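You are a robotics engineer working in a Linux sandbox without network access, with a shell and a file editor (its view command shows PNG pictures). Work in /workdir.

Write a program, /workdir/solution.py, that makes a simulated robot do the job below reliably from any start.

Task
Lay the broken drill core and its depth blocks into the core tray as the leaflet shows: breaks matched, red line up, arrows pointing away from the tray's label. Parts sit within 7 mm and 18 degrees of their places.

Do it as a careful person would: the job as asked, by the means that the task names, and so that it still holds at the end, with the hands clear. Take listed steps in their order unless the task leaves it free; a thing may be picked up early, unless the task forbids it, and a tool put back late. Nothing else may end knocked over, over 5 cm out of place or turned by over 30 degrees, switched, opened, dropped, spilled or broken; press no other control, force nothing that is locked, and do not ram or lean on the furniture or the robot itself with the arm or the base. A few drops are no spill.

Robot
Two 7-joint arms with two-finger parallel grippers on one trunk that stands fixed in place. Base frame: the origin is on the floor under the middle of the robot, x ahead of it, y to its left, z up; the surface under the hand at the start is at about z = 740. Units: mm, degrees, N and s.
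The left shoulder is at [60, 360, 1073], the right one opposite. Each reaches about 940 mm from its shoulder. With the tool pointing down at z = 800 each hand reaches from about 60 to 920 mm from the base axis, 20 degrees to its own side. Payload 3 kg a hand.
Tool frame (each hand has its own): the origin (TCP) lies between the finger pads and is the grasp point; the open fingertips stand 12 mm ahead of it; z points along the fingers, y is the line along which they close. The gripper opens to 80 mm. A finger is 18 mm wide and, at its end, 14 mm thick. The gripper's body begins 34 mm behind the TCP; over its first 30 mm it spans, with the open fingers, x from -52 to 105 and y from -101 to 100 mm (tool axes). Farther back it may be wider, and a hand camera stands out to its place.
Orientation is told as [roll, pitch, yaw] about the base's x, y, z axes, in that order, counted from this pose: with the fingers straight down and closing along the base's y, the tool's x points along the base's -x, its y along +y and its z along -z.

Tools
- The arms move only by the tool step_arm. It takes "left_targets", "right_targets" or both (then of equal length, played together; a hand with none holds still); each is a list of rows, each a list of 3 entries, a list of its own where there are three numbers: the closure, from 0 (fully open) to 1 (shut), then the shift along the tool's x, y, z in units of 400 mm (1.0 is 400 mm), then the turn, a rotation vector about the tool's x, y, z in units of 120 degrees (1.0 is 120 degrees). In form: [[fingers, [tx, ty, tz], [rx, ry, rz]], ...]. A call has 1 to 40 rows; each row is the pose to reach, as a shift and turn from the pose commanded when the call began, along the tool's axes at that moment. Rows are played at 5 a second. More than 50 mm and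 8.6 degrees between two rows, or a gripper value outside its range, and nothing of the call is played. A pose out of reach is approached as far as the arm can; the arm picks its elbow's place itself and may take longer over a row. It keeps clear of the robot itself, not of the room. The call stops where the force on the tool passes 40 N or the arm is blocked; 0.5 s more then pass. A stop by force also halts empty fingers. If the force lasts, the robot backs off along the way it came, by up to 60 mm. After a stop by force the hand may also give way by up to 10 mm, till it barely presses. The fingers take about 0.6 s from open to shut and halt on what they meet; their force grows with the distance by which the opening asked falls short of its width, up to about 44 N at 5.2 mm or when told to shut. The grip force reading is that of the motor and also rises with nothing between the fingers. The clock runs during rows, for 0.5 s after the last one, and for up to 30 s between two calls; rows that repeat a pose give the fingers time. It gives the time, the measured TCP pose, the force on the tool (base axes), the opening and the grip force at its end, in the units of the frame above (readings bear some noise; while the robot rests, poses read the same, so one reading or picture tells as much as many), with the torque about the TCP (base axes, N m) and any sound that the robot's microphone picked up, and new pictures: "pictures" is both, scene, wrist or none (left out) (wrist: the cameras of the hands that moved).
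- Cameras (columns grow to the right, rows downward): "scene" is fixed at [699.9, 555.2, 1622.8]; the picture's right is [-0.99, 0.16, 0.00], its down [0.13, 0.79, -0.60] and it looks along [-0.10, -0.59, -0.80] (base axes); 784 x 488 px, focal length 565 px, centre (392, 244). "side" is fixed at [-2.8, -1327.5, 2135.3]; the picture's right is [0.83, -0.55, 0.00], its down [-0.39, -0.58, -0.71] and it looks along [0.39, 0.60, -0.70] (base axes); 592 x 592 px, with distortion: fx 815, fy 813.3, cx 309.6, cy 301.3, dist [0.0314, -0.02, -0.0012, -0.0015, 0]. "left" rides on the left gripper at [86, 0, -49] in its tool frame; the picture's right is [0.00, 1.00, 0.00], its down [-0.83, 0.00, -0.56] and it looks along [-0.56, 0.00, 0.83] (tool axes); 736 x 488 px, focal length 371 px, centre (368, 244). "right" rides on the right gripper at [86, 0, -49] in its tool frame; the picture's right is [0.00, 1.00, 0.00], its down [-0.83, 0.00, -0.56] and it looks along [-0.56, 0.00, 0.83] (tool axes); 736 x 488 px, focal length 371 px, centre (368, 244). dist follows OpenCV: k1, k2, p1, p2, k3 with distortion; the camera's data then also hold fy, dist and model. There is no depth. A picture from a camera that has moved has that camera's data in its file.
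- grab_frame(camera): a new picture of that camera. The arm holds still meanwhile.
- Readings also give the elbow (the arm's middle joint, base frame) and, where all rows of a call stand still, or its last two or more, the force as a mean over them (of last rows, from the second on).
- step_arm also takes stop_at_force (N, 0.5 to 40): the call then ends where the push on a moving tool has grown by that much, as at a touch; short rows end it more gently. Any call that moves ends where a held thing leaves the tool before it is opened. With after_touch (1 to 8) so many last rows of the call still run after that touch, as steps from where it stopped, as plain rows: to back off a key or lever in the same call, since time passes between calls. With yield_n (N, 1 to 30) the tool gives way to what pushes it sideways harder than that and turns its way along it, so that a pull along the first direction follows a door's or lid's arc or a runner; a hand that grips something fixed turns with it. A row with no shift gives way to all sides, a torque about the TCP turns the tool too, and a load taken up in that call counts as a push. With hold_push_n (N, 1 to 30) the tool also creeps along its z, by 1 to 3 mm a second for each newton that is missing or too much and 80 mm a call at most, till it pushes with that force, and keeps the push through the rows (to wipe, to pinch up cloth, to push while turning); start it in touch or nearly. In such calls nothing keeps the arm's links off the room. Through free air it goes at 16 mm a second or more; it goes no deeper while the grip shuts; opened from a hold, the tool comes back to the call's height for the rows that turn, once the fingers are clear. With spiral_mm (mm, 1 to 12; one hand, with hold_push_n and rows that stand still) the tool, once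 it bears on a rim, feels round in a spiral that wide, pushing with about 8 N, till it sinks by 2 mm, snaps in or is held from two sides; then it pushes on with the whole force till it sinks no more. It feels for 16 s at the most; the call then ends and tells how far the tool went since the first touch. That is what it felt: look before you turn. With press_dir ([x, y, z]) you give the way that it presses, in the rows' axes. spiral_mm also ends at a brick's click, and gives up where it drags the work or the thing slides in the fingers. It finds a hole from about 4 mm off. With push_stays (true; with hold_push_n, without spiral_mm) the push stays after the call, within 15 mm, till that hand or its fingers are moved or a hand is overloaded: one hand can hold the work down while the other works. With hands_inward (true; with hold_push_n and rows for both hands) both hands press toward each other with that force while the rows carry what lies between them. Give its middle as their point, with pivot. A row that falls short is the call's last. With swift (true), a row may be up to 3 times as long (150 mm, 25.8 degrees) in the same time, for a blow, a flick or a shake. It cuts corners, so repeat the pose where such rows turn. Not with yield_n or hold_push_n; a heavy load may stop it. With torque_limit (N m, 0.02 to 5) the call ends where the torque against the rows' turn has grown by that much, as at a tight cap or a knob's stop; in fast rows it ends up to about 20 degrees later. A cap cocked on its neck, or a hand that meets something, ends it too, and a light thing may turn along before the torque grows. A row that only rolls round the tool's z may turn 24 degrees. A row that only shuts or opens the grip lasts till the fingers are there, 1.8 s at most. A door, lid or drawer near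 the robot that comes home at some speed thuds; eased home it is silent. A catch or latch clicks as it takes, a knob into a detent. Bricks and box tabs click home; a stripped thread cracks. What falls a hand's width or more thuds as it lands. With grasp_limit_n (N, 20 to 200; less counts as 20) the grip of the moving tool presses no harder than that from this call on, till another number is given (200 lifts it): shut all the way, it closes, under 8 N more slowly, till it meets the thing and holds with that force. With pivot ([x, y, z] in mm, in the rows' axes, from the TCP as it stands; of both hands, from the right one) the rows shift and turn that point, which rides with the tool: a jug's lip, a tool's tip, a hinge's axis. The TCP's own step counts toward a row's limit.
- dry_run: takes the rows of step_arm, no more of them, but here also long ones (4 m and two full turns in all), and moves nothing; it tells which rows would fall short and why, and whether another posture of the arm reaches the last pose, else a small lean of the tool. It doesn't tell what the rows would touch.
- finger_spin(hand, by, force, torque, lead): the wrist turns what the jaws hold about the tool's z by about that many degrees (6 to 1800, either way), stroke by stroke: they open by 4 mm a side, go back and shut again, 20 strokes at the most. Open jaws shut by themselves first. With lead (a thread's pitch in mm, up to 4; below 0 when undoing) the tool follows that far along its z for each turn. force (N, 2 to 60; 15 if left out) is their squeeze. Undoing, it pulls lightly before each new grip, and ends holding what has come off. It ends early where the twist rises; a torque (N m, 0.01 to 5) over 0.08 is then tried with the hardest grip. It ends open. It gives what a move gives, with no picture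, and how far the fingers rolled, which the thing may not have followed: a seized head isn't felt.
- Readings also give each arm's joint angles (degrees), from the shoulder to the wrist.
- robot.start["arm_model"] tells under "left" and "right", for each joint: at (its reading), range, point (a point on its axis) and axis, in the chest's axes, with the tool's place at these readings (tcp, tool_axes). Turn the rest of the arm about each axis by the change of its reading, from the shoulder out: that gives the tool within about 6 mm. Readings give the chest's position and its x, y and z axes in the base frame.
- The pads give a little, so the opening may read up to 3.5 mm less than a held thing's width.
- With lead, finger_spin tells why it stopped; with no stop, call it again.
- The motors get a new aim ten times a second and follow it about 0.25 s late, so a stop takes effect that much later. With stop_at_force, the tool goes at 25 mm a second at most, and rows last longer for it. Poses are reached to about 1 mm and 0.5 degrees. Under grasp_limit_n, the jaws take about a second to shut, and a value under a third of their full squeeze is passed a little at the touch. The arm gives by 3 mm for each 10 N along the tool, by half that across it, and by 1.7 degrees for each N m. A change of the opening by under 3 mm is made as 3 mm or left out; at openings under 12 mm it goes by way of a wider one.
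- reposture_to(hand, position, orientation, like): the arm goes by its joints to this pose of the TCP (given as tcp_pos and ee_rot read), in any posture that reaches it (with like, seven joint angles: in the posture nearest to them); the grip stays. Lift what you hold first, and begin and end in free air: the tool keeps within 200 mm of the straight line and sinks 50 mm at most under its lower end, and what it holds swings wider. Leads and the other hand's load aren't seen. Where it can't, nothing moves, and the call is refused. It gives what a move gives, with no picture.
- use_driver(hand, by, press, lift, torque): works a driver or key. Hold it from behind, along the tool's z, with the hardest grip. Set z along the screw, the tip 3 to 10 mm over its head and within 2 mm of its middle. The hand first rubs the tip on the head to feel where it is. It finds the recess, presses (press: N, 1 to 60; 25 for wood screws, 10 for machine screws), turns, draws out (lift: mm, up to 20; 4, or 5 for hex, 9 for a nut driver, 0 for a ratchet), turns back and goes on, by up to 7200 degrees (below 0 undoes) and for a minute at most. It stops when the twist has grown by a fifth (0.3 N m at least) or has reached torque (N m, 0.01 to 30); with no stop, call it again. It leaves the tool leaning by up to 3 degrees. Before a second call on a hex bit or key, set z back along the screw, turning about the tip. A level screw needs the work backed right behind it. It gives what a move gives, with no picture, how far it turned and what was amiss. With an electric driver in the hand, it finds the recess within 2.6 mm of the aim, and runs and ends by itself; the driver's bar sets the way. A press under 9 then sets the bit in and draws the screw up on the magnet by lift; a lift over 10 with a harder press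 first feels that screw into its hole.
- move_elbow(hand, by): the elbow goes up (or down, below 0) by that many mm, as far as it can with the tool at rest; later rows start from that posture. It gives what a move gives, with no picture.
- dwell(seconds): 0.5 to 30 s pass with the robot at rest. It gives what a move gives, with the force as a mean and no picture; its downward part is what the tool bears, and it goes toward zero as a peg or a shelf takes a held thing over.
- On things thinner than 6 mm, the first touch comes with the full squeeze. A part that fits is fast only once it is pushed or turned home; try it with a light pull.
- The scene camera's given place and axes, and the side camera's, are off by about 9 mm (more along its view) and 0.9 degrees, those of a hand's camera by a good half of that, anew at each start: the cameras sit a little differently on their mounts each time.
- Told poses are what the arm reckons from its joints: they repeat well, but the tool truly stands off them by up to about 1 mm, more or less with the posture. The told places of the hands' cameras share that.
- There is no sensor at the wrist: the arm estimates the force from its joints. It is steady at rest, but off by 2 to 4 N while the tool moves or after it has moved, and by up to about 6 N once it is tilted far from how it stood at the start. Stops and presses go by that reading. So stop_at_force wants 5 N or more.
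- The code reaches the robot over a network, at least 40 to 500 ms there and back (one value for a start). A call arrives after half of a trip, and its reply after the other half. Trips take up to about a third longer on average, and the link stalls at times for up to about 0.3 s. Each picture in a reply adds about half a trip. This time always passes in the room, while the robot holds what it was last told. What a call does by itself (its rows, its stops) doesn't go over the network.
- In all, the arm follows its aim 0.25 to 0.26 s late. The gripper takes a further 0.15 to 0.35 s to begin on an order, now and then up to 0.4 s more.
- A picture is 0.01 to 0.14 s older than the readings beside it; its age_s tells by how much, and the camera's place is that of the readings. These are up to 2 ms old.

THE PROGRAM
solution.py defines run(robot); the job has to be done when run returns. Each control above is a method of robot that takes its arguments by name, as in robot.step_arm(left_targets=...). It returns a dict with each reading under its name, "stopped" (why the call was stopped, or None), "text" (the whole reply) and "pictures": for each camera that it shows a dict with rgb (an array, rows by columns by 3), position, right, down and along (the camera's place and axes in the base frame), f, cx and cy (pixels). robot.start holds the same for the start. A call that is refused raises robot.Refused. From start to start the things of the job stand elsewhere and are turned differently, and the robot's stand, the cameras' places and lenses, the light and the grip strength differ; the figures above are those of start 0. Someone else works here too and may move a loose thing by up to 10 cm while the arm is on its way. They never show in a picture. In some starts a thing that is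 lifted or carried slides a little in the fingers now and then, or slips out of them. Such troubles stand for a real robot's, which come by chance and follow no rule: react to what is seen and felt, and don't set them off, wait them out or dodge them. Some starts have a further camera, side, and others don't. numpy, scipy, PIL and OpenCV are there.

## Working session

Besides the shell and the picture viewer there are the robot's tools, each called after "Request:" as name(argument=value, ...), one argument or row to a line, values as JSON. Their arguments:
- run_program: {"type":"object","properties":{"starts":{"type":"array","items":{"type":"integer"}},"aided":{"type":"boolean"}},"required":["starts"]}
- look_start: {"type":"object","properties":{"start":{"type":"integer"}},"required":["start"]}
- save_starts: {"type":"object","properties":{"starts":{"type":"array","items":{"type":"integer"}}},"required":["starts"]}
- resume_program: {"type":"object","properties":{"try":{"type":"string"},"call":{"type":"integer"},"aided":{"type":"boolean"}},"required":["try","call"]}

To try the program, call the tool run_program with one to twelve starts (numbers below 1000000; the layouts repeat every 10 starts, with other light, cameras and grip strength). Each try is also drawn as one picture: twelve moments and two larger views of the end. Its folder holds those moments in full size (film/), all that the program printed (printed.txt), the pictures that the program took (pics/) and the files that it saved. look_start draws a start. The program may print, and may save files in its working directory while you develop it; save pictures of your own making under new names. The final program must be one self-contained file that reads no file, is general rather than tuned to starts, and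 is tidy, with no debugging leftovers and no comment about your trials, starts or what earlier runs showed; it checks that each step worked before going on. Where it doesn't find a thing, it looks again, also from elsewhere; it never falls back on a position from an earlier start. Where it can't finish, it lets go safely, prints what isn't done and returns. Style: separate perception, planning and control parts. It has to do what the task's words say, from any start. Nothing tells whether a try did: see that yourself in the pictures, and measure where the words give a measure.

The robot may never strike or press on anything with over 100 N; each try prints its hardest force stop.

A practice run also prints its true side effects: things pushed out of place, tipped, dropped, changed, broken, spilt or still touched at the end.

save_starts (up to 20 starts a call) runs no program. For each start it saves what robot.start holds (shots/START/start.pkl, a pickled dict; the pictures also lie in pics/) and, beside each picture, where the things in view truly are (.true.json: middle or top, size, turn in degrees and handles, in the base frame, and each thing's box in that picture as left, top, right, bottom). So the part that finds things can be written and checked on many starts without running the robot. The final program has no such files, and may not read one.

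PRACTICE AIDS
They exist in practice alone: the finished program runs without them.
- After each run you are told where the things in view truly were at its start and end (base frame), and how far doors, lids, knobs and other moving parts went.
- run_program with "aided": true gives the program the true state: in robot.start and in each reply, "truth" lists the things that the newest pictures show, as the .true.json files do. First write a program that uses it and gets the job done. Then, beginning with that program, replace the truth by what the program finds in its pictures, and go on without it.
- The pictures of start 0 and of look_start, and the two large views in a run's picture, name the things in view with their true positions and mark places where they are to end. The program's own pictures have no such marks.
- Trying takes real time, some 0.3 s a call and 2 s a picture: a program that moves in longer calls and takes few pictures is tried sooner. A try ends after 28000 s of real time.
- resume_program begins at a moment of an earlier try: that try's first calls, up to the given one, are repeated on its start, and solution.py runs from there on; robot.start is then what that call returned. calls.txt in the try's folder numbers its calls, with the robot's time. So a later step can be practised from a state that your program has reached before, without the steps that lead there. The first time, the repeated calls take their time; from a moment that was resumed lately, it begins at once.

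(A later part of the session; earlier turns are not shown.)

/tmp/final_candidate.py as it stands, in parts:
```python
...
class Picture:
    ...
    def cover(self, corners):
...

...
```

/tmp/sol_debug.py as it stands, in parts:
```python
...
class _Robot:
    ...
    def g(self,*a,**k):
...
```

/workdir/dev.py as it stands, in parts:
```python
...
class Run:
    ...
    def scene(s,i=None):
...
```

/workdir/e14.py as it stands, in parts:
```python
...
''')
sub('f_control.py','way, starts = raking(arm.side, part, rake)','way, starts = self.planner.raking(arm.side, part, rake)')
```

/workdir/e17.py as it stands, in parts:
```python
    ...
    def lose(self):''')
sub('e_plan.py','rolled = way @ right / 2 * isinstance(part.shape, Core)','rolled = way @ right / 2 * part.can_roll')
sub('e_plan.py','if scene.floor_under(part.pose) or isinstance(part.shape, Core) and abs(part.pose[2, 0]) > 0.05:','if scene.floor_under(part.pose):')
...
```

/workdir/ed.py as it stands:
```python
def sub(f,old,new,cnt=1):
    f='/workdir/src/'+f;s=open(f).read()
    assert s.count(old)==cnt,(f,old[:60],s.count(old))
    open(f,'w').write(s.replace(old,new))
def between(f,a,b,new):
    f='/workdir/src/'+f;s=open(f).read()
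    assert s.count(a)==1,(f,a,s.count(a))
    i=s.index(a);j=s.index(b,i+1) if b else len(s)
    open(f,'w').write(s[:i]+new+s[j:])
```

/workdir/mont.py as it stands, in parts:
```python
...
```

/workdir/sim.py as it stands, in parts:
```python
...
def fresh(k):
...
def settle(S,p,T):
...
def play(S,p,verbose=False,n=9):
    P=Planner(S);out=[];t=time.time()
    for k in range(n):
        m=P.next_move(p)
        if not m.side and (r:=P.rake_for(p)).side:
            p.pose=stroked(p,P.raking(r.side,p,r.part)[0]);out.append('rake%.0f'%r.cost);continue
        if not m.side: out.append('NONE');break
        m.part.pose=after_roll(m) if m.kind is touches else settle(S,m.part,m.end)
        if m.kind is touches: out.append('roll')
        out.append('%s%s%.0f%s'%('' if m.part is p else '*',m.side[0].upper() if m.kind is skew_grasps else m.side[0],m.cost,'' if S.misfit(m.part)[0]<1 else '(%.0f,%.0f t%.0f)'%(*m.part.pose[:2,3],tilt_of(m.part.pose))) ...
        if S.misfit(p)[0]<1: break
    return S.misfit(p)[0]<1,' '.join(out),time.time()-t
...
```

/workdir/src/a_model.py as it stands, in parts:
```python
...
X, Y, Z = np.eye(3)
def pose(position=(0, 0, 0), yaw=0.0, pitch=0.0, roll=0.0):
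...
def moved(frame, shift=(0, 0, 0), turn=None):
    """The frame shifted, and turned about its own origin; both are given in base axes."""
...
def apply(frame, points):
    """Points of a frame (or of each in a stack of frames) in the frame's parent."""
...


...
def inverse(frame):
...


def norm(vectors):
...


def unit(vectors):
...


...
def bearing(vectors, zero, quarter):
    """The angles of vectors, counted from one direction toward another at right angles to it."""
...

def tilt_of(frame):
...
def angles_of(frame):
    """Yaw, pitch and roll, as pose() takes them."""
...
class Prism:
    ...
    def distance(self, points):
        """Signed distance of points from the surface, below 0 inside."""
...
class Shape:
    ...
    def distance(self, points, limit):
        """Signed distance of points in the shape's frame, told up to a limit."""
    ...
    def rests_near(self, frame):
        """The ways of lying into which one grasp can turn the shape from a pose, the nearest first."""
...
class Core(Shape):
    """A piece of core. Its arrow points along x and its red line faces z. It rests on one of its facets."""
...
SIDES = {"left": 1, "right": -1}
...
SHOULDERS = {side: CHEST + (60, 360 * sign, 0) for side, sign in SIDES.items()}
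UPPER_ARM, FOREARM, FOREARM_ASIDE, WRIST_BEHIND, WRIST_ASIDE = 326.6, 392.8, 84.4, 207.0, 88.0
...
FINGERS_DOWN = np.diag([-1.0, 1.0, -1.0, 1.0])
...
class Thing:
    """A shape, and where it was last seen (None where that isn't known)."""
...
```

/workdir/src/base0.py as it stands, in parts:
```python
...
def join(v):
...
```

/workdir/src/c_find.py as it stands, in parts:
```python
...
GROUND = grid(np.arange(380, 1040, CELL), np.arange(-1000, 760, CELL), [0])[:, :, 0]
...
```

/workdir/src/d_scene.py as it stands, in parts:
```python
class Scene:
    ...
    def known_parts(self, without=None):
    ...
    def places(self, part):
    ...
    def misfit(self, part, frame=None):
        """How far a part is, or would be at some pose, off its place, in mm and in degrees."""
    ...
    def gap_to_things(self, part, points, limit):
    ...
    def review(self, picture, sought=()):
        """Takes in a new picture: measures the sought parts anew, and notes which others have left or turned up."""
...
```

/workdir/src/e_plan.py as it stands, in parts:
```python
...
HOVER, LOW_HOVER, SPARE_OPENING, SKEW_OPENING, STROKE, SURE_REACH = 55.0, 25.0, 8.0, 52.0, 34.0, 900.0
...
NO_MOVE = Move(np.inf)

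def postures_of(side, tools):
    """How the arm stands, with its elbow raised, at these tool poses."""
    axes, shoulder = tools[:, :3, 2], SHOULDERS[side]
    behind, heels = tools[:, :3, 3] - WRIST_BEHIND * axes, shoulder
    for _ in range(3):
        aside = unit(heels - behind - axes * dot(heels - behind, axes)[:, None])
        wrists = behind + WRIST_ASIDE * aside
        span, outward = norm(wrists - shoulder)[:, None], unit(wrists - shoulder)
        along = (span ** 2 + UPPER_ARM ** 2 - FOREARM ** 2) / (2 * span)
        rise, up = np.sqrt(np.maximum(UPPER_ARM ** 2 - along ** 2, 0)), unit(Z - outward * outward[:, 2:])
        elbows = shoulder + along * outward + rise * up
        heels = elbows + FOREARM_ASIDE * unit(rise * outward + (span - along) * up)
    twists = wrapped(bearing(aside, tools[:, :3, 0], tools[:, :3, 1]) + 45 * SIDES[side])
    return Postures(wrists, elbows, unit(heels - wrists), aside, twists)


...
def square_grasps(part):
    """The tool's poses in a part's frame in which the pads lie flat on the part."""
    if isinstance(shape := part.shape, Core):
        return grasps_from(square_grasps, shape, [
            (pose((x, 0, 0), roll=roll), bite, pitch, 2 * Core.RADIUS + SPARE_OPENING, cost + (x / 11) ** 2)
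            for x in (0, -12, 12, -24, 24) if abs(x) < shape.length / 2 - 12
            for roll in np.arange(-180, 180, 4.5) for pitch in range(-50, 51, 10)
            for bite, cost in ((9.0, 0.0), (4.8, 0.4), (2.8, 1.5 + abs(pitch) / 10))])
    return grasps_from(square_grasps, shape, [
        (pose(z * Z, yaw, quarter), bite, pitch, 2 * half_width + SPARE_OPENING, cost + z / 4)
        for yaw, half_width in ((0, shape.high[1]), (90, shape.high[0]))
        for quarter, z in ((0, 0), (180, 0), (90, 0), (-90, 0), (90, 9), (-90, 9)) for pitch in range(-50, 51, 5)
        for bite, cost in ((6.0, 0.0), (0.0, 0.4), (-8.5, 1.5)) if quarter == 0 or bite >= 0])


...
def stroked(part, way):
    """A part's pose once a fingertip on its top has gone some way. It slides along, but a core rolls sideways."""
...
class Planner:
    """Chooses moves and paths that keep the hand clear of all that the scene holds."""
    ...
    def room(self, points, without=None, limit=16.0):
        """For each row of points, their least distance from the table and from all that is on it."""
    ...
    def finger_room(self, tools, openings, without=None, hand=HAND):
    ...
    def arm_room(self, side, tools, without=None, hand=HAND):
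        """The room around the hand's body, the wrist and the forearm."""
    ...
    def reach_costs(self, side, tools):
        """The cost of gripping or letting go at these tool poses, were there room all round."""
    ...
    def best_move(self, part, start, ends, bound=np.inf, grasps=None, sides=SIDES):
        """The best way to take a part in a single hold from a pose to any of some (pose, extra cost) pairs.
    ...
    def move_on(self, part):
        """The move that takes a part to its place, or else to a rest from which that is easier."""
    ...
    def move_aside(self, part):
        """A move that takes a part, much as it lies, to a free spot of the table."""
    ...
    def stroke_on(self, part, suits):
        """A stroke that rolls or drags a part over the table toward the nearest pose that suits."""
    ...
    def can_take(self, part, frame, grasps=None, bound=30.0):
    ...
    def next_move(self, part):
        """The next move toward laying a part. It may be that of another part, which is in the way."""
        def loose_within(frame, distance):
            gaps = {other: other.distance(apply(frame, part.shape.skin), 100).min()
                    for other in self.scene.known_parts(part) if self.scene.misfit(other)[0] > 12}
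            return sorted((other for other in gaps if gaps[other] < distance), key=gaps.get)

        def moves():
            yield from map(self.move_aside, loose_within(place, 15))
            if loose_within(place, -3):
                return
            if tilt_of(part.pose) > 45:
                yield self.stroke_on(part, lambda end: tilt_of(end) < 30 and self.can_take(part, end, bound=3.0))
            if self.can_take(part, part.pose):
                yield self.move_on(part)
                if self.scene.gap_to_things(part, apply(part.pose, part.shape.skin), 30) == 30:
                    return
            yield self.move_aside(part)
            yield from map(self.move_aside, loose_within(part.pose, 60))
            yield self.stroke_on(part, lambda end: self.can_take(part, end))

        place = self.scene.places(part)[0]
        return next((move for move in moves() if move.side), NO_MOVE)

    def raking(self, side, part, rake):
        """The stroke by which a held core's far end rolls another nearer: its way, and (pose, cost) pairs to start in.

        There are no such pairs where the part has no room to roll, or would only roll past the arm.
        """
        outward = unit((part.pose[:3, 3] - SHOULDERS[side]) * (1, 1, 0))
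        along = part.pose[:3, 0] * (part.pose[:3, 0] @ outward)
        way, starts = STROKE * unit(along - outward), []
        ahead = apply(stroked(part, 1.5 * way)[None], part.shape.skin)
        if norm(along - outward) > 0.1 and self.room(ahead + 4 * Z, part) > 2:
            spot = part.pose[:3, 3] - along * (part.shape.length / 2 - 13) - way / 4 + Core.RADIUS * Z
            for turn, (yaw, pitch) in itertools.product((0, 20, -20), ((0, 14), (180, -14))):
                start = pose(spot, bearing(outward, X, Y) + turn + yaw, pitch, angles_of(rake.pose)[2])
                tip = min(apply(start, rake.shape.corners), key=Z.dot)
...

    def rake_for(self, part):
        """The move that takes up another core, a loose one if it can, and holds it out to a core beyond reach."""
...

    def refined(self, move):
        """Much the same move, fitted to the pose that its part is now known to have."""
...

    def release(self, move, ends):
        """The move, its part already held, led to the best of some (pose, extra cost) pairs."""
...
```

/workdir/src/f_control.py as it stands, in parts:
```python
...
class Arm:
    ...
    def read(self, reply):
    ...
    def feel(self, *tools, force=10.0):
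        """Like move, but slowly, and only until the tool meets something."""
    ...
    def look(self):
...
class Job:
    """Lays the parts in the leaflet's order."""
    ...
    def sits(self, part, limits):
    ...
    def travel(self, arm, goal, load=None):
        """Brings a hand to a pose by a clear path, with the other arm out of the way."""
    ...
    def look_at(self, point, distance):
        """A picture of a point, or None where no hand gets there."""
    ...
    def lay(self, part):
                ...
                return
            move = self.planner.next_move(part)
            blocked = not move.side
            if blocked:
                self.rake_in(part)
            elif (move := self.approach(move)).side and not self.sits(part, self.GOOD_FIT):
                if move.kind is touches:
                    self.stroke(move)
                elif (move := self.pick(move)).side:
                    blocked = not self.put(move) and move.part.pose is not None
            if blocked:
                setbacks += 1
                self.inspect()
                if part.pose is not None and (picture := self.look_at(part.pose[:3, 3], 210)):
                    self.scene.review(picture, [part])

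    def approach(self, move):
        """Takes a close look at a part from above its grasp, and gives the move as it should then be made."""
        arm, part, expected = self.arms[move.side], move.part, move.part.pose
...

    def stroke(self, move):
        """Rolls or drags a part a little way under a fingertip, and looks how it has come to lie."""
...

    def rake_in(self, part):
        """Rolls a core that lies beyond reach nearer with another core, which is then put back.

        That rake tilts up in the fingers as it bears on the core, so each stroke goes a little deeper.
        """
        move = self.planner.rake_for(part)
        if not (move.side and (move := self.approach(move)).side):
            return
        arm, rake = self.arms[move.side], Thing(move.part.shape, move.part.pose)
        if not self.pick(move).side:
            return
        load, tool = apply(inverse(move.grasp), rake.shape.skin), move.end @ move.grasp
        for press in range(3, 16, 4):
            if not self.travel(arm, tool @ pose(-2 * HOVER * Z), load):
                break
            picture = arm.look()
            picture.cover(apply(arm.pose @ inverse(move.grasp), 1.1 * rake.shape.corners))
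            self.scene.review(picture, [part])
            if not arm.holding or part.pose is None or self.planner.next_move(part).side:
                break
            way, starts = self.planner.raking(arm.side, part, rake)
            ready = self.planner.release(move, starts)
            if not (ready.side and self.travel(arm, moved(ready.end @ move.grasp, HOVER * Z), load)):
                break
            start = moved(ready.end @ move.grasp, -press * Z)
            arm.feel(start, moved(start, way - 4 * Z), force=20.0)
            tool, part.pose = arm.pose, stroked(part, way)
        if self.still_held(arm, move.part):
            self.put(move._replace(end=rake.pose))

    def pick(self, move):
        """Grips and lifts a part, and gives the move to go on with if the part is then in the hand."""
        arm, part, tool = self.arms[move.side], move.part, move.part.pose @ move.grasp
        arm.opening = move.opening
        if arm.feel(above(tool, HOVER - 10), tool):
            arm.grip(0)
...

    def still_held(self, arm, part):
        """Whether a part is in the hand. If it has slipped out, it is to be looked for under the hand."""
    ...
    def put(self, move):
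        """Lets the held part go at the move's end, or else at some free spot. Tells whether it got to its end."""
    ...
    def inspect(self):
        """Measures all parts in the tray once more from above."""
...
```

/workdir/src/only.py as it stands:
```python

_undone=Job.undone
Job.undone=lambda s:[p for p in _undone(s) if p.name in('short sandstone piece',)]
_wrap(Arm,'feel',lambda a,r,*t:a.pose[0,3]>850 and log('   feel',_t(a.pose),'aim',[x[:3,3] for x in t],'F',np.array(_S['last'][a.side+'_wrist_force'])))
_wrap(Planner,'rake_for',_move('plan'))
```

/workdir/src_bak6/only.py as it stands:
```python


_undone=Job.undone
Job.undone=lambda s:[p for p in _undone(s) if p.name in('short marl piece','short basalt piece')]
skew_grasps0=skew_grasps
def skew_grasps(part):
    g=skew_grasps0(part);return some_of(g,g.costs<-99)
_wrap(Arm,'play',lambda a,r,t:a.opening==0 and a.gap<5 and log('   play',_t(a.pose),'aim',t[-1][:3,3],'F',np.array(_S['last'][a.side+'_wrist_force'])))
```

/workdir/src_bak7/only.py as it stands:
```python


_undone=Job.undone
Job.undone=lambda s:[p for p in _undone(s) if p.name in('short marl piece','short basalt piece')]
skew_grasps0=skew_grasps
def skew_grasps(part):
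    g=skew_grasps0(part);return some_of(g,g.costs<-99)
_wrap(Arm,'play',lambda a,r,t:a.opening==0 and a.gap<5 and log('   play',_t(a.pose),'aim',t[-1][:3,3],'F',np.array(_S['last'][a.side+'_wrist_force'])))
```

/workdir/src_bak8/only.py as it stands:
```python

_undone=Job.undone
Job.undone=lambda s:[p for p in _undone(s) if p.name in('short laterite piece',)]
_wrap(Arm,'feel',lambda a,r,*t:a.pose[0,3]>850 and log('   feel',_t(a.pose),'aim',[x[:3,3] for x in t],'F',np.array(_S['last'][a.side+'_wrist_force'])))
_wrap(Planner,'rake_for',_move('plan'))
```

```bash
cd /workdir && cat > e18.py <<'E'
from ed import *
between('e_plan.py','    def raking(self, side, part, rake):','    def refined(self, move):','''    def rakes(self, part):
        """The cores that may serve to rake a part in, should it lie beyond reach; loose and long ones first."""
        far = part.can_roll and norm(part.pose[:3, 3] - SHOULDERS[side_near(part)]) > SURE_REACH
        return sorted((other for other in self.scene.known_parts(part) if far and other.can_roll),
                      key=lambda other: 20 * (self.scene.misfit(other)[0] < 12) - other.shape.length)

    def raking(self, part, rake):
        """The stroke by which a held core's far end rolls another nearer: its way, and (pose, cost) pairs to start in.

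        There are no such pairs where the part has no room to roll, or would only roll past the arm.
        """
        outward = unit((part.pose[:3, 3] - SHOULDERS[side_near(part)]) * (1, 1, 0))
        along = part.pose[:3, 0] * (part.pose[:3, 0] @ outward)
        way, starts = STROKE * unit(along - outward), []
        ahead = apply(stroked(part, 1.5 * way)[None], part.shape.skin)
        if norm(along - outward) > 0.1 and self.room(ahead + 4 * Z, part) > 2:
            spot = part.pose[:3, 3] - along * (part.shape.length / 2 - 13) - way / 4 + Core.RADIUS * Z
            for turn, (yaw, pitch) in itertools.product((0, 20, -20), ((0, 14), (180, -14))):
                start = pose(spot, bearing(outward, X, Y) + turn + yaw, pitch, angles_of(rake.pose)[2])
                tip = min(apply(start, rake.shape.corners), key=Z.dot)
                starts.append((moved(start, spot - tip), abs(turn) / 10))
        return way, starts

    def hold_out(self, part, rake, frame):
        """The move that takes a rake up from a pose and holds it out to a part."""
        return self.best_move(rake, frame, self.raking(part, rake)[1], sides=[side_near(part)])

    def take_rake(self, part):
        return first_move(self.hold_out(part, rake, rake.pose) for rake in self.rakes(part))

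    def fetch_rake(self, part):
        """A move that sets a core down where it can be taken up as a rake."""
        def handy_rests(rake):
            rests = self.rests(rake, rake.shape.rests_near(rake.pose)[:1], False)[:12]
            return [(rest, extra) for rest, extra in rests if self.hold_out(part, rake, rest).side]

        return first_move(self.best_move(rake, rake.pose, handy_rests(rake)) for rake in self.rakes(part))

''')
sub('e_plan.py','return next((move for move in moves() if move.side), NO_MOVE)','return first_move(moves())')
sub('e_plan.py','''def postures_of(side, tools):''','''def first_move(moves):
    return next((move for move in moves if move.side), NO_MOVE)


def side_near(thing):
    return min(SIDES, key=lambda side: norm(thing.pose[:3, 3] - SHOULDERS[side]))


def postures_of(side, tools):''')
between('f_control.py','''            move = self.planner.next_move(part)
            blocked''','    def approach(self, move):','''            move = self.planner.next_move(part)
            if not (self.make(move, part) if move.side else self.rake_in(part)):
                setbacks += 1
                self.inspect()
                if part.pose is not None and (picture := self.look_at(part.pose[:3, 3], 210)):
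                    self.scene.review(picture, [part])

    def make(self, move, part):
        """Makes a move for a part's sake, unless a close look speaks against it. Tells whether its way was free."""
        if (move := self.approach(move)).side and not self.sits(part, self.GOOD_FIT):
            if move.kind is touches:
                self.stroke(move)
            elif (move := self.pick(move)).side:
                return self.put(move) or move.part.pose is None
        return True

''')
between('f_control.py','    def rake_in(self, part):','    def pick(self, move):','''    def rake_in(self, part):
        """Rolls a core that lies beyond reach nearer with another, and puts that back. Tells whether it got to."""
        if not self.planner.take_rake(part).side:
            move = self.planner.fetch_rake(part)
            return move.side and self.make(move, part)
        if not (move := self.approach(self.planner.take_rake(part))).side:
            return False
        rake = Thing(move.part.shape, move.part.pose)
        if not self.pick(move).side:
            return False
        strokes = self.rake_with(move, rake, part)
        if self.still_held(self.arms[move.side], move.part):
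            self.put(move._replace(end=rake.pose))
        return strokes > 0

    def rake_with(self, move, rake, part):
        """Makes a few strokes with the held rake, and tells how many. It tilts in the fingers, so each goes deeper."""
        arm, tool = self.arms[move.side], move.end @ move.grasp
        load, strokes = apply(inverse(move.grasp), rake.shape.skin), 0
        while self.travel(arm, tool @ pose(-2 * HOVER * Z), load):
            picture = arm.look()
            picture.cover(apply(arm.pose @ inverse(move.grasp), 1.1 * rake.shape.corners))
            self.scene.review(picture, [part])
            if strokes == 4 or not arm.holding or part.pose is None or self.planner.next_move(part).side:
                break
            way, starts = self.planner.raking(part, rake)
            ready = self.planner.release(move, starts)
            if not (ready.side and self.travel(arm, moved(ready.end @ move.grasp, HOVER * Z), load)):
                break
            start = moved(ready.end @ move.grasp, -(3 + 4 * strokes) * Z)
            arm.feel(start, moved(start, way - 4 * Z), force=20.0)
            tool, part.pose, strokes = arm.pose, stroked(part, way), strokes + 1
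        return strokes

''')
sub('f_control.py','''        if not self.planner.take_rake(part).side:
            move = self.planner.fetch_rake(part)
            return move.side and self.make(move, part)
        if not (move := self.approach(self.planner.take_rake(part))).side:
''','''        if not (move := self.planner.take_rake(part)).side:
            return (move := self.planner.fetch_rake(part)).side and self.make(move, part)
        if not (move := self.approach(move)).side or part.pose is None:
''')
E
python e18.py; awk 'length>120' src/[a-z]_*.py
python - <<'E'
s=open('sim.py').read()
s=s.replace("""        if not m.side and (r:=P.rake_for(p)).side:
            p.pose=stroked(p,P.raking(r.side,p,r.part)[0]);out.append('rake%.0f'%r.cost);continue
""","""        if not m.side and (r:=P.take_rake(p)).side:
            p.pose=stroked(p,P.raking(p,r.part)[0]);out.append('rake%.0f'%r.cost);continue
        if not m.side: m=P.fetch_rake(p);out.append('fetch')
""")
open('sim.py','w').write(s)
E
sed -i "s/_wrap(Planner,'rake_for',_move('plan'))/_wrap(Planner,'take_rake',_move('plan'));_wrap(Planner,'fetch_rake',_move('plan'))/" src/only.py
(timeout 570 python t53.py 4 far 2 > o1.txt 2>&1 &); timeout 570 python t53.py 3 far 2 > o2.txt 2>&1; grep -hE "rake|FAIL|bad|Error" o2.txt o1.txt | cut -c1-200
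```

```text
0 7 short marl p [ 932. -694.  758.] [-38.   0. 144.] d986 FAIL rake15 rake17 rake17 rake18 fetch NONE 15s
0 13 short granit [952. 127. 758.] [178.  -0. 126.] d974 OK fetch *r2(552,-348 t0) rake9 rake8 rake8 roll l26(920,179 t71) l53(540,-12 t36) r10 10s
1 2 long laterit [1002.  196.  758.] [165.  -0.  90.] d1007 FAIL fetch NONE 4s
1 11 short basalt [ 986. -418.  758.] [  82.   -0. -147.] d980 OK fetch *r4(592,184 t0) rake12 roll r83(953,-413 t105) roll r58(936,-411 t51) R36(604,-168 t54) roll l18(604,-151 t0) l1 7s
1 2 long laterit [987. 211. 758.] [165.  -0. 126.] d990 FAIL *l11(604,-168 t0) rake11 fetch NONE 6s
3 1 short lateri [ 961. -573.  759.] [-172.   -0. -109.] d978 OK rake20 rake15 rake13 roll r92(952,-505 t107) roll r26(918,-510 t107) r84(592,48 t72) roll l18(580,36 t18) l20(588,48 t0) r6 12s
3 13 short granit [950. 157. 759.] [-78.  -0. -74.] d965 OK fetch *r2(592,40 t0) rake9 roll l39(926,187 t20) L22(592,188 t18) r3 5s
3 1 short lateri [ 988. -562.  759.] [-172.   -0.  -91.] d1000 FAIL rake24 rake21 rake16 rake14 rake12 rake11 rake11 rake11 fetch NONE 10s
3 13 short granit [936. 117. 759.] [-78.  -0.  -2.] d962 OK fetch *r2(592,40 t0) rake7 roll l38(912,147 t52) L38(592,188 t54) roll l18(592,205 t0) r1 6s
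5 2 long laterit [971.  92. 758.] [19.  0. 54.] d1001 OK rake18 rake15 *l8(552,-324 t0) rake12 roll l27(922,129 t108) l89(540,-252 t72) roll l18(540,-269 t18) r5 8s
5 2 long laterit [954.  45. 758.] [  19.    0. -180.] d999 OK rake18 rake15 rake11 roll l29(905,82 t18) l34(552,-272 t0) r4 5s
6 1 short lateri [ 977. -488.  758.] [ 47.  -0. -89.] d978 OK rake17 roll r43(952,-465 t163) roll r22(939,-453 t109) r123(544,308 t108) l80(544,308 t72) l50(544,308 t36) l22(576,-224 t0) r4 12s
9 12 long basalt  [995. 300. 758.] [ -88.   -0. -148.] d988 OK fetch *r4(540,248 t0) rake16 rake12 roll l57(944,298 t15) roll l37(927,297 t69) roll l86(910,297 t123) roll l69(893,296 t177) roll l52(87
bad 4 of 48
0 7 short marl p [ 961. -627.  758.] [-38.   0. -90.] d991 FAIL rake16 rake14 rake14 rake12 rake11 rake13 rake13 rake18 rake18 rake17 fetch NONE 23s
0 7 short marl p [ 961. -675.  758.] [-38.   0.  36.] d1005 FAIL rake21 rake20 rake18 rake22 fetch *r4(540,-12 t0) rake17 rake19 fetch NONE 15s
0 13 short granit [953.  44. 758.] [ 178.   -0. -126.] d998 FAIL fetch *r2(552,-348 t0) rake14 rake14 rake12 rake11 rake11 rake9 rake9 rake8 rake8 rake9 rake15 fetch *r3(540,-12 t0) rake11 fetch NONE 
1 2 long laterit [971. 188. 758.] [165.  -0.  36.] d979 FAIL *l11(604,-168 t0) fetch NONE 5s
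1 2 long laterit [974. 182. 758.] [165.  -0.  18.] d983 FAIL fetch NONE 4s
1 3 short sandst [975. 256. 758.] [ 99.   0. 164.] d974 OK rake15 roll l58(942,251 t56) L44(604,-168 t54) roll l18(604,-151 t0) r5 3s
1 11 short basalt [ 979. -324.  758.] [ 82.  -0. 141.] d972 OK fetch *r4(604,-168 t0) rake13 rake8 rake5 roll r39(924,-351 t21) roll r19(919,-385 t21) r10 7s
3 1 short lateri [ 978. -501.  759.] [-172.   -0.  107.] d981 FAIL rake13 rake11 rake11 rake11 rake11 fetch NONE 8s
3 1 short lateri [ 965. -520.  759.] [-172.   -0.   53.] d971 OK rake11 rake11 roll r26(926,-491 t161) r131(592,48 t126) l95(592,48 t90) l64(592,48 t54) r36(592,48 t18) r10 11s
3 13 short granit [977. 235. 759.] [-78.  -0. 142.] d978 OK fetch *r2(592,40 t0) rake14 rake9 roll l38(927,224 t55) L37(592,188 t54) roll l18(592,171 t0) r1 6s
5 2 long laterit [959.  86. 758.] [19.  0. 54.] d992 OK rake15 rake12 *l8(552,-324 t0) roll l27(916,107 t54) roll l105(911,123 t108) roll l87(905,139 t162) roll l69(900,155 t144) roll l52(894,171 t90)
5 9 short limest [979. 136. 758.] [ 58.   0. -53.] d997 OK fetch *r2(552,-272 t0) rake19 rake10 rake8 roll l39(922,172 t91) roll l19(907,181 t37) l50(540,-12 t36) r8 9s
6 1 short lateri [ 973. -424.  758.] [ 47.  -0. 127.] d968 FAIL fetch NONE 4s
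9 12 long basalt  [1001.  258.  758.] [ -88.   -0. -166.] d998 FAIL fetch NONE 5s
9 7 short marl p [ 997. -366.  758.] [-109.   -0. -162.] d989 FAIL fetch *r4(532,232 t0) fetch NONE 6s
```

```bash
cd /workdir && cat > t70.py <<'E'
from sim import *
for k,i,x,y,yaw,roll in ((9,7,997,-366,-109,-162),):
    S=fresh(k);p=S.parts[i]
    for q in S.parts[:i]: q.pose=S.places(q)[0]
    p.pose=pose((x,y,S.height+18),yaw,0,roll);P=Planner(S)
    m=P.fetch_rake(p);r=m.part;print(r.name,m.end[:3,3],angles_of(m.end),angles_of(r.pose));h=P.hold_out(p,r,m.end);print(h.cost)
    r.pose=settle(S,r,m.end);print(r.pose[:3,3],angles_of(r.pose),P.hold_out(p,r,r.pose).cost)
    T=h.end@h.grasp;print(UPPER_ARM+FOREARM-norm(postures_of('right',T[None]).wrists-SHOULDERS['right']))
E
python t70.py
cat > src/laidonly.py <<'E'

_rakes=Planner.rakes
Planner.rakes=lambda s,p:[r for r in _rakes(s,p) if 'laterite' in r.name]
_take=Planner.take_rake
Planner.take_rake=lambda s,p:NO_MOVE if s.scene.misfit(s.scene.parts[2])[0]<12 else _take(s,p)
Job.undone=lambda s:[p for p in _undone(s) if p in s.scene.parts[:4]]
E
python mkres.py 039 78 src/only.py src/laidonly.py
```

```text
long granite piece [532.   232.   757.99] [180.  -0.   0.] [-89.92   0.03  -1.01]
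21.35533212189092
[532.   232.   757.99] [180.  -0.   0.] inf
[6.52]
2150 solution.py
```

Request:
resume_program(
  try="039_start91",
  call=221,
)

```text
start 91: the program ran to its end; ended at 1275 s after 272 calls; force stops 0; side effects: none; picture: runs/047_start91/film.png
truly, at the start (base frame, mm): yellow depth block middle [581.0, -92.0, 760.0], turned -27.0 degrees; short laterite piece middle [682.0, -300.0, 766.0], turned -90.0 degrees; long laterite piece middle [905.0, 194.0, 758.0], turned 165.0 degrees; short sandstone piece middle [919.0, 297.0, 758.0], turned 98.0 degrees; long sandstone piece middle [588.0, -395.0, 758.0], turned 87.0 degrees; green depth block middle [600.0, 8.0, 760.0], turned -39.0 degrees; long marl piece middle [692.0, 319.0, 766.0], turned -90.0 degrees; short marl piece middle [818.0, -439.0, 766.0], turned -90.0 degrees; long limestone piece middle [618.0, -528.0, 758.0], turned -16.0 degrees; short limestone piece middle [604.0, 266.0, 758.0], turned -61.0 degrees; red depth block middle [593.0, -254.0, 760.0], turned 81.0 degrees; short basalt piece middle [926.0, -366.0, 758.0], turned 81.0 degrees; long basalt piece middle [760.0, 204.0, 766.0], turned -90.0 degrees; short granite piece middle [689.0, 435.0, 758.0], turned -160.0 degrees; long granite piece middle [818.0, -305.0, 766.0], turned -90.0 degrees; white depth block middle [601.0, 103.0, 760.0], turned -24.0 degrees
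truly, at the end (base frame, mm): yellow depth block middle [822.0, 83.0, 765.0], turned 90.0 degrees; short laterite piece middle [823.0, 39.0, 763.0], turned -90.0 degrees; long laterite piece middle [823.0, -26.0, 763.0], turned -89.0 degrees; short sandstone piece middle [990.0, 282.0, 758.0], turned 143.0 degrees; long sandstone piece middle [588.0, -395.0, 758.0], turned 87.0 degrees; green depth block middle [600.0, 8.0, 760.0], turned -39.0 degrees; long marl piece middle [692.0, 319.0, 766.0], turned -90.0 degrees; short marl piece middle [818.0, -439.0, 766.0], turned -90.0 degrees; long limestone piece middle [618.0, -528.0, 758.0], turned -16.0 degrees; short limestone piece middle [604.0, 266.0, 758.0], turned -61.0 degrees; red depth block middle [593.0, -254.0, 760.0], turned 81.0 degrees; short basalt piece middle [926.0, -366.0, 758.0], turned 81.0 degrees; long basalt piece middle [760.0, 204.0, 766.0], turned -90.0 degrees; short granite piece middle [689.0, 435.0, 758.0], turned -160.0 degrees; long granite piece middle [818.0, -305.0, 766.0], turned -90.0 degrees; white depth block middle [601.0, 103.0, 760.0], turned -24.0 degrees
Not done: the short sandstone piece is not at its place in the tray.
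```

```bash
cd /workdir && grep -v SEARCHED runs/047_start91/log.txt | grep -E "sandstone|plan|grip|LOST|short " | sed 's/  */ /g; s/array//g; s/ piece//; s/scores.*//' | cut -c1-150 | head -12; cat > t71.py <<'E'
from dev import *
R=Run('047');S=R.scene(3);P=Planner(S);p=S.parts[3];r=S.parts[2]
print(P.can_take(r,r.pose),[x.name for x in P.rakes(p)][:4])
rests=P.rests(r,r.shape.rests_near(r.pose)[:1],False)
for rest,e in rests[:30]: print(rest[:2,3],angles_of(rest)[0].round(),round(e,1),round(P.hold_out(p,r,rest).cost,1),round(P.best_move(r,r.pose,[(rest,0)]).cost,1))
E
python t71.py
```

```text
 0 0 LAY short sandstone [991.9 282.5 758.5][ 144. -0. -109.6]
 0 0 plan NO MOVE
 0 0 plan NO MOVE
 12 564 measure short laterite PLACE [-0.1 1. -0.1][-0. 0. 1.1] 
 14 569 measure short sandstone [991.7 282.5 758.5][ 144. -0. -109.6] 
 14 569 plan NO MOVE
 14 569 plan NO MOVE
 26 603 measure short laterite PLACE [-0.3 1.7 -0.1][0.1 0. 3.1] 
 29 609 measure short sandstone [991.8 282.7 758.5][ 144.2 -0. -109.6] 
 29 609 plan NO MOVE
 29 609 plan NO MOVE
 41 642 measure short laterite PLACE [-0.1 1. -0.1][-0.3 0. 1.4] 
False ['long sandstone piece', 'long marl piece', 'long limestone piece', 'long granite piece']
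[604. -84.] 0.0 2.0 8.8 inf
[604. -84.] 180.0 2.0 8.9 inf
[ 604. -168.] 0.0 2.3 8.8 inf
[ 604. -168.] 180.0 2.3 8.9 inf
[588. 180.] 0.0 2.6 12.8 inf
[588. 180.] 180.0 2.6 12.7 inf
[604. -84.] 45.0 3.1 8.8 inf
[604. -84.] -135.0 3.1 8.9 inf
[604. -84.] 135.0 3.1 inf inf
[604. -84.] -45.0 3.1 inf inf
[596. 364.] 0.0 3.2 inf inf
[596. 364.] 180.0 3.2 inf inf
[ 604. -168.] 45.0 3.4 9.8 inf
[ 604. -168.] -135.0 3.4 10.1 inf
[ 604. -168.] 135.0 3.4 12.8 inf
[ 604. -168.] -45.0 3.4 13.1 inf
[604. -84.] 90.0 3.5 14.2 inf
[604. -84.] -90.0 3.5 14.0 inf
[588. 180.] 135.0 3.7 12.8 inf
[ 604. -168.] 90.0 3.8 8.9 inf
[ 604. -168.] -90.0 3.8 8.8 inf
[632. -40.] -135.0 4.0 8.9 inf
[596. 416.] 0.0 4.1 inf inf
[596. 364.] 45.0 4.3 12.9 inf
[596. 364.] -135.0 4.3 13.0 inf
[596. 364.] 135.0 4.3 11.5 inf
[ 636. -128.] -135.0 4.6 9.0 inf
[ 636. -128.] -45.0 4.6 12.9 inf
[596. 364.] -90.0 4.7 10.9 inf
[ 636. -128.] 90.0 5.0 8.9 inf
```

```bash
cd /workdir && cat > t72.py <<'E'
from sim import *
for k in (1,0):
  S=fresh(k);P=Planner(S);o=[]
  for p in S.parts:
    p.pose=S.places(p)[0];o.append('%.0f'%P.best_move(p,p.pose,[(p.pose,0)]).cost)
    if isinstance(p.shape,Core): o[-1]+='('+','.join('%.0f'%P.best_move(p,p.pose@pose(roll=r),[(p.pose@pose(roll=r),0)]).cost for r in (18,-18,2))+')'
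  print(k,' '.join(o))
  print('  full',' '.join('%.0f'%P.best_move(p,p.pose,[(p.pose,0)]).cost for p in S.parts))
R=Run('047');S=R.scene(3);P=Planner(S);r=S.parts[2];g=square_grasps(r);print((inverse(S.places(r)[0])@r.pose)[:3,3],angles_of(inverse(S.places(r)[0])@r.pose))
for side in SIDES:
    T=r.pose@g.tools;c=P.reach_costs(side,T);ok=np.isfinite(c);T=T[ok]
    f=P.finger_room(T,g.openings[ok],r);a=P.arm_room(side,T,r)
    for i in np.argsort(-np.minimum(f-.8,a-2))[:4]: print(side,(T[i]-r.pose)[:3,3],'lean %.0f tilt %.0f'%(np.degrees(np.arcsin(T[i,2,1])),tilt_of(T[i]@FINGERS_DOWN)),f[i].round(2),a[i].round(2))
E
python t72.py
```

```text
1 2 inf(inf,inf,inf) inf(inf,inf,inf) inf(inf,inf,inf) inf(inf,inf,inf) 0 0(0,0,2) 0(0,0,2) 0(0,0,2) 0(0,0,2) 0 inf(inf,inf,2) inf(inf,inf,2) inf(inf,inf,2) inf(inf,inf,2) 0
  full inf inf inf inf inf 0 0 0 0 1 0 inf inf inf inf 0
0 2 inf(inf,inf,inf) inf(inf,inf,inf) inf(inf,inf,inf) inf(inf,inf,inf) 0 0(0,0,2) 0(0,0,2) 0(0,0,2) 0(0,0,2) 0 inf(inf,inf,2) inf(inf,inf,2) inf(inf,inf,2) inf(inf,inf,2) 0
  full inf inf inf inf inf 0 0 0 0 1 0 inf inf inf inf 0
[-1.79  0.99 -0.11] [0.45 0.03 2.62]
left [-2.51 23.98 11.32] lean -12 tilt 23 -4.19 9.0
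left [-2.51 23.98 11.32] lean 12 tilt 23 -4.19 -0.7
left [-2.62 23.98 11.85] lean -12 tilt 32 -4.19 0.76
left [-2.43 11.98 11.32] lean -12 tilt 23 -4.19 8.92
right [-1.45 -0.01 11.46] lean 7 tilt 21 -1.41 1.59
right [-1.45 -0.01 11.46] lean -7 tilt 21 -1.41 1.59
right [ -1.38 -12.01  11.46] lean -7 tilt 21 -1.42 1.52
right [ -1.38 -12.01  11.46] lean 7 tilt 21 -1.42 1.52
```

```bash
cd /workdir && cat > t73.py <<'E'
from sim import *
k=int(sys.argv[1]);full=int(sys.argv[2])
for i in (1,2,4,6,9,11,12,14):
  for dx,roll in ((0,18),(0,-18),(8,0),(0,54)):
    S=fresh(k);p=S.parts[i]
    for q in S.parts[:16 if full else i+1]: q.pose=S.places(q)[0]
    if full and dx: continue
    p.pose=p.pose@pose((dx*(i not in(4,9)),0,0),roll=roll)
    P=Planner(S);m=P.next_move(p)
    if not m.side: print(i,dx,roll,'NONE');continue
    T=p.pose@m.grasp
    print(i,dx,roll,m.kind.__name__,'%.0f'%m.cost,m.opening,(T-p.pose)[:3,3],'lean %.0f tilt %.0f yaw %.0f'%(np.degrees(np.arcsin(T[2,1])),tilt_of(T@FINGERS_DOWN),angles_of(T@FINGERS_DOWN)[0]),'GOAL' if S.misfit(p,m.end)[0]<1 else 'rest',flush=True)
E
(python t73.py 1 0 > o1.txt 2>&1 &); python t73.py 1 1 > o2.txt 2>&1; sleep 20; cat o1.txt; echo; cat o2.txt
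```

```text
1 0 18 skew_grasps 22 52.0 [-2.14 -0.02 15.23] lean 8 tilt 13 yaw -91 rest
1 0 -18 skew_grasps 22 52.0 [-2.14 -0.02 15.23] lean 8 tilt 13 yaw -91 rest
1 8 0 skew_grasps 13 52.0 [-2.22 -0.02 15.77] lean 8 tilt 17 yaw -92 rest
1 0 54 skew_grasps 40 52.0 [-2.14 -0.02 15.23] lean 8 tilt 13 yaw -91 rest
2 0 18 skew_grasps 23 52.0 [-2.22 -0.02 15.77] lean -8 tilt 17 yaw 92 rest
2 0 -18 skew_grasps 23 52.0 [-2.22 -0.02 15.77] lean -8 tilt 17 yaw 92 rest
2 8 0 skew_grasps 13 52.0 [-2.22 -0.02 15.77] lean -8 tilt 17 yaw 92 rest
2 0 54 skew_grasps 41 52.0 [-2.22 -0.02 15.77] lean -8 tilt 17 yaw 92 rest
4 0 18 skew_grasps 20 52.0 [-1.95 -0.01 13.86] lean -8 tilt 8 yaw 90 rest
4 0 -18 skew_grasps 20 52.0 [-1.95 -0.01 13.86] lean -8 tilt 8 yaw 90 rest
4 8 0 skew_grasps 11 52.0 [-1.95 -0.01 13.86] lean -8 tilt 8 yaw 90 rest
4 0 54 skew_grasps 38 52.0 [-1.95 -0.01 13.86] lean -8 tilt 8 yaw 90 rest
6 0 18 square_grasps 15 44.0 [-0.  -0.   7.2] lean 0 tilt 0 yaw -90 rest
6 0 -18 square_grasps 15 44.0 [-0.  -0.   7.2] lean 0 tilt 0 yaw -90 rest
6 8 0 square_grasps 1 44.0 [-0.  -0.   7.2] lean 0 tilt 0 yaw -90 GOAL
6 0 54 square_grasps 45 44.0 [-0.  -0.   7.2] lean 0 tilt 0 yaw -90 rest
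9 0 18 square_grasps 15 44.0 [-0.  -0.   7.2] lean -0 tilt 0 yaw 90 rest
9 0 -18 square_grasps 15 44.0 [-0.  -0.   7.2] lean -0 tilt 0 yaw 90 rest
9 8 0 square_grasps 0 44.0 [-0.  -0.   7.2] lean -0 tilt 0 yaw 90 GOAL
9 0 54 square_grasps 41 44.0 [-0.  -0.   7.2] lean -0 tilt 0 yaw 90 rest
11 0 18 skew_grasps 20 52.0 [-1.95 -0.01 13.86] lean 8 tilt 8 yaw -90 rest
11 0 -18 skew_grasps 20 52.0 [-1.95 -0.01 13.86] lean 8 tilt 8 yaw -90 rest
11 8 0 skew_grasps 11 52.0 [-1.95 -0.01 13.86] lean 8 tilt 8 yaw -90 rest
11 0 54 skew_grasps 38 52.0 [-1.95 -0.01 13.86] lean 8 tilt 8 yaw -90 rest
12 0 18 skew_grasps 20 52.0 [-1.95 -0.01 13.86] lean 8 tilt 8 yaw -90 rest
12 0 -18 skew_grasps 20 52.0 [-1.95 -0.01 13.86] lean 8 tilt 8 yaw -90 rest
12 8 0 skew_grasps 11 52.0 [-1.95 -0.01 13.86] lean 8 tilt 8 yaw -90 rest
12 0 54 skew_grasps 38 52.0 [-1.95 -0.01 13.86] lean 8 tilt 8 yaw -90 rest
14 0 18 skew_grasps 20 52.0 [-1.95 -0.01 13.86] lean -8 tilt 8 yaw 90 rest

1 0 18 NONE
1 0 -18 NONE
1 0 54 NONE
2 0 18 NONE
2 0 -18 NONE
2 0 54 NONE
4 0 18 NONE
4 0 -18 NONE
4 0 54 NONE
6 0 18 square_grasps 15 44.0 [-0.  -0.   7.2] lean 0 tilt 0 yaw -90 rest
6 0 -18 square_grasps 15 44.0 [-0.  -0.   7.2] lean 0 tilt 0 yaw -90 rest
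6 0 54 square_grasps 45 44.0 [-0.  -0.   7.2] lean 0 tilt 0 yaw -90 rest
9 0 18 square_grasps 16 44.0 [-0.   -0.    8.58] lean -0 tilt 10 yaw 90 rest
9 0 -18 square_grasps 16 44.0 [-0.   -0.    8.58] lean -0 tilt 10 yaw 90 rest
9 0 54 square_grasps 41 44.0 [-0.   -0.    8.58] lean -0 tilt 10 yaw 90 rest
11 0 18 skew_grasps 20 52.0 [-1.95 -0.01 13.86] lean 8 tilt 8 yaw -90 rest
11 0 -18 skew_grasps 20 52.0 [-1.95 -0.01 13.86] lean 8 tilt 8 yaw -90 rest
11 0 54 skew_grasps 38 52.0 [-1.95 -0.01 13.86] lean 8 tilt 8 yaw -90 rest
12 0 18 skew_grasps 20 52.0 [-1.95 -0.01 13.86] lean 8 tilt 8 yaw -90 rest
12 0 -18 skew_grasps 20 52.0 [-1.95 -0.01 13.86] lean 8 tilt 8 yaw -90 rest
12 0 54 skew_grasps 38 52.0 [-1.95 -0.01 13.86] lean 8 tilt 8 yaw -90 rest
14 0 18 skew_grasps 20 52.0 [-1.95 -0.01 13.86] lean -8 tilt 8 yaw 90 rest
14 0 -18 skew_grasps 20 52.0 [-1.95 -0.01 13.86] lean -8 tilt 8 yaw 90 rest
14 0 54 skew_grasps 38 52.0 [-1.95 -0.01 13.86] lean -8 tilt 8 yaw 90 rest
```

```bash
cd /workdir && python - <<'E'
from ed import *
sub('e_plan.py','''            for bite, cost in ((9.0, 0.0), (4.8, 0.4), (2.8, 1.5 + abs(pitch) / 10))])
''','''            for bite, cost in ((9.0, 0.0), (4.8, 0.4), (2.6, 1.5 + abs(pitch) / 10), (-2.0, 30.0))
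            if bite > 0 or abs(pitch) < 25])
''')
E
cat > t74.py <<'E'
from sim import *
for k in (1,0):
  for i in range(16):
    S=fresh(k);p=S.parts[i]
    for q in S.parts:
        if q is not p: q.pose=S.places(q)[0]
    print(k,i,play(S,p)[:2],flush=True)
E
(python t74.py > o1.txt 2>&1 &); python t73.py 1 1 > o2.txt 2>&1; cat o1.txt; echo; cat o2.txt | grep -v "^[69] "; grep -l "skew_" runs/*/log.txt | tr '\n' ' '
```

```text
1 0 (np.False_, 'fetch NONE')
1 1 (np.True_, 'r22(604,-168 t0) l6')
1 2 (np.True_, 'l25(604,-168 t0) r7')
1 3 (np.True_, 'l27(592,172 t0) r4')
1 4 (np.True_, 'r4')
1 5 (np.True_, 'l0')
1 6 (np.True_, 'l2')
1 7 (np.True_, 'r6')
1 8 (np.True_, 'r1')
1 9 (np.True_, 'r10')
1 10 (np.True_, 'r1')
1 11 (np.True_, 'R10(604,-168 t0) l1')
1 12 (np.True_, 'l2')
1 13 (np.True_, 'l9')
1 14 (np.True_, 'r3')
1 15 (np.True_, 'r0')
0 0 (np.False_, 'fetch NONE')
0 1 (np.True_, 'r4')
0 2 (np.True_, 'r4')
0 3 (np.True_, 'l20(544,-216 t0) r4')
0 4 (np.True_, 'r7')
0 5 (np.True_, 'r0')
0 6 (np.True_, 'r0')
0 7 (np.True_, 'r16')
0 8 (np.True_, 'r2')
0 9 (np.True_, 'l19(544,-216 t0) r1')
0 10 (np.True_, 'l0')
0 11 (np.True_, 'r1')
0 12 (np.True_, 'r1')
0 13 (np.True_, 'l21(544,-216 t0) r1')
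0 14 (np.True_, 'r1')
0 15 (np.True_, 'r0')

1 0 18 NONE
1 0 -18 NONE
1 0 54 NONE
2 0 18 NONE
2 0 -18 NONE
2 0 54 NONE
4 0 18 NONE
4 0 -18 NONE
4 0 54 NONE
11 0 18 square_grasps 17 44.0 [-0.   -0.01  9.4 ] lean 0 tilt 0 yaw -90 rest
11 0 -18 square_grasps 17 44.0 [-0.   -0.01  9.4 ] lean 0 tilt 0 yaw -90 rest
11 0 54 square_grasps 42 44.0 [-0.   -0.01  9.4 ] lean -0 tilt 0 yaw 90 rest
12 0 18 square_grasps 17 44.0 [-0.   -0.01  9.4 ] lean 0 tilt 0 yaw -90 rest
12 0 -18 square_grasps 17 44.0 [-0.   -0.01  9.4 ] lean 0 tilt 0 yaw -90 rest
12 0 54 square_grasps 42 44.0 [-0.   -0.01  9.4 ] lean -0 tilt 0 yaw 90 rest
14 0 18 square_grasps 17 44.0 [-0.   -0.01  9.4 ] lean -0 tilt 0 yaw 90 rest
14 0 -18 square_grasps 17 44.0 [-0.   -0.01  9.4 ] lean -0 tilt 0 yaw 90 rest
14 0 54 square_grasps 42 44.0 [-0.   -0.01  9.4 ] lean -0 tilt 0 yaw 90 rest
runs/018_start35/log.txt runs/018_start39/log.txt runs/019_start33/log.txt runs/019_start41/log.txt runs/020_start46/log.txt runs/020_start47/log.txt runs/021_start51/log.txt runs/021_start54/log.txt runs/023_start55/log.txt runs/023_start59/log.txt runs/024_start61/log.txt runs/024_start65/log.txt runs/025_start69/log.txt runs/025_start71/log.txt runs/028_start72/log.txt runs/028_start74/log.txt runs/028_start75/log.txt runs/028_start79/log.txt runs/032_start79/log.txt runs/033_start79/log.txt runs/033_start89/log.txt runs/040_start91/log.txt 
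```

```bash
cd /workdir && cat > e19.py <<'E'
from ed import *
sub('e_plan.py','''(2.6, 1.5 + abs(pitch) / 10), (-2.0, 30.0))
            if bite > 0 or abs(pitch) < 25])
''','''(2.6, 1.5 + abs(pitch) / 10))])
''')
between('e_plan.py','        def loose_within(frame, distance):','    def rakes(self, part):','''        def within(others, frame, distance):
            gaps = {other: other.distance(apply(frame, part.shape.skin), 100).min() for other in others}
            return sorted((other for other in gaps if gaps[other] < distance), key=gaps.get)

        def moves():
            yield from map(self.move_aside, within(loose, place, 15))
            if within(loose, place, -3):
                return
            if tilt_of(part.pose) > 45:
                yield self.stroke_on(part, lambda end: tilt_of(end) < 30 and self.can_take(part, end, bound=3.0))
            if self.can_take(part, part.pose):
                yield self.move_on(part)
                if self.scene.gap_to_things(part, apply(part.pose, part.shape.skin), 30) == 30:
                    yield from map(self.move_aside, within(later, place, 30))
                    return
            yield self.move_aside(part)
            yield from map(self.move_aside, within(loose, part.pose, 60))
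            yield self.stroke_on(part, lambda end: self.can_take(part, end))
            yield from map(self.move_aside, within(later, part.pose, 30))

        place = self.scene.places(part)[0]
        loose = [other for other in self.scene.known_parts(part) if self.scene.misfit(other)[0] > 12]
        later = [other for other in self.scene.known_parts(part) if other.place[1, 3] < part.place[1, 3]]
        return first_move(moves())

''')
E
python e19.py; awk 'length>120' src/[a-z]_*.py
cat > t74.py <<'E'
from sim import *
k=int(sys.argv[1])
for i in range(5):
  for mode in ('out','rolled'):
    if mode=='out' and i: continue
    S=fresh(k);p=S.parts[i];S.bare|=S.tray.distance(GROUND+S.height*Z,10)>50
    for q in S.parts:
        S.bare|=q.distance(GROUND+(S.height+10)*Z,30)<25
        if q is not p or mode=='rolled': q.pose=S.places(q)[0]
    if mode=='rolled': p.pose=p.pose@pose(roll=18)
    print(k,i,mode,play(S,p),[play(S,q)[:2] for q in S.parts if S.misfit(q)[0]>1],flush=True)
E
(python t74.py 0 > o1.txt 2>&1 &); python t74.py 1 > o2.txt 2>&1; sleep 10; cat o1.txt o2.txt
```

```text
0 0 out (np.False_, '*r2(552,-156 t0) *r3(548,-76 t0) fetch NONE', 13.57542896270752) [(np.False_, 'fetch NONE'), (np.True_, 'r0'), (np.True_, 'r0')]
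0 0 rolled (np.True_, '*r2(552,-156 t0)', 2.409003257751465) [(np.True_, 'r0')]
0 1 rolled (np.True_, '*r2(552,-156 t0)', 1.3924987316131592) [(np.True_, 'r0')]
0 2 rolled (np.True_, '*r2(552,-156 t0)', 1.8721516132354736) [(np.True_, 'r0')]
0 3 rolled (np.True_, '*r2(552,-156 t0)', 1.5250635147094727) [(np.True_, 'r0')]
0 4 rolled (np.True_, '*r3(552,-156 t0)', 1.7731170654296875) [(np.True_, 'r1')]
1 0 out (np.False_, '*l2(604,-4 t0) *l2(604,84 t0) fetch NONE', 9.80110216140747) [(np.False_, 'fetch NONE'), (np.True_, 'l0'), (np.True_, 'l0')]
1 0 rolled (np.True_, '*l2(604,-64 t0)', 1.8934521675109863) [(np.True_, 'l0')]
1 1 rolled (np.True_, '*l2(604,-64 t0)', 1.0894219875335693) [(np.True_, 'l0')]
1 2 rolled (np.True_, '*r2(604,-64 t0)', 1.2942302227020264) [(np.True_, 'r0')]
1 3 rolled (np.True_, '*r2(604,-64 t0)', 1.3219738006591797) [(np.True_, 'r0')]
1 4 rolled (np.True_, '*r2(604,-64 t0)', 1.5856080055236816) [(np.True_, 'r0')]
```

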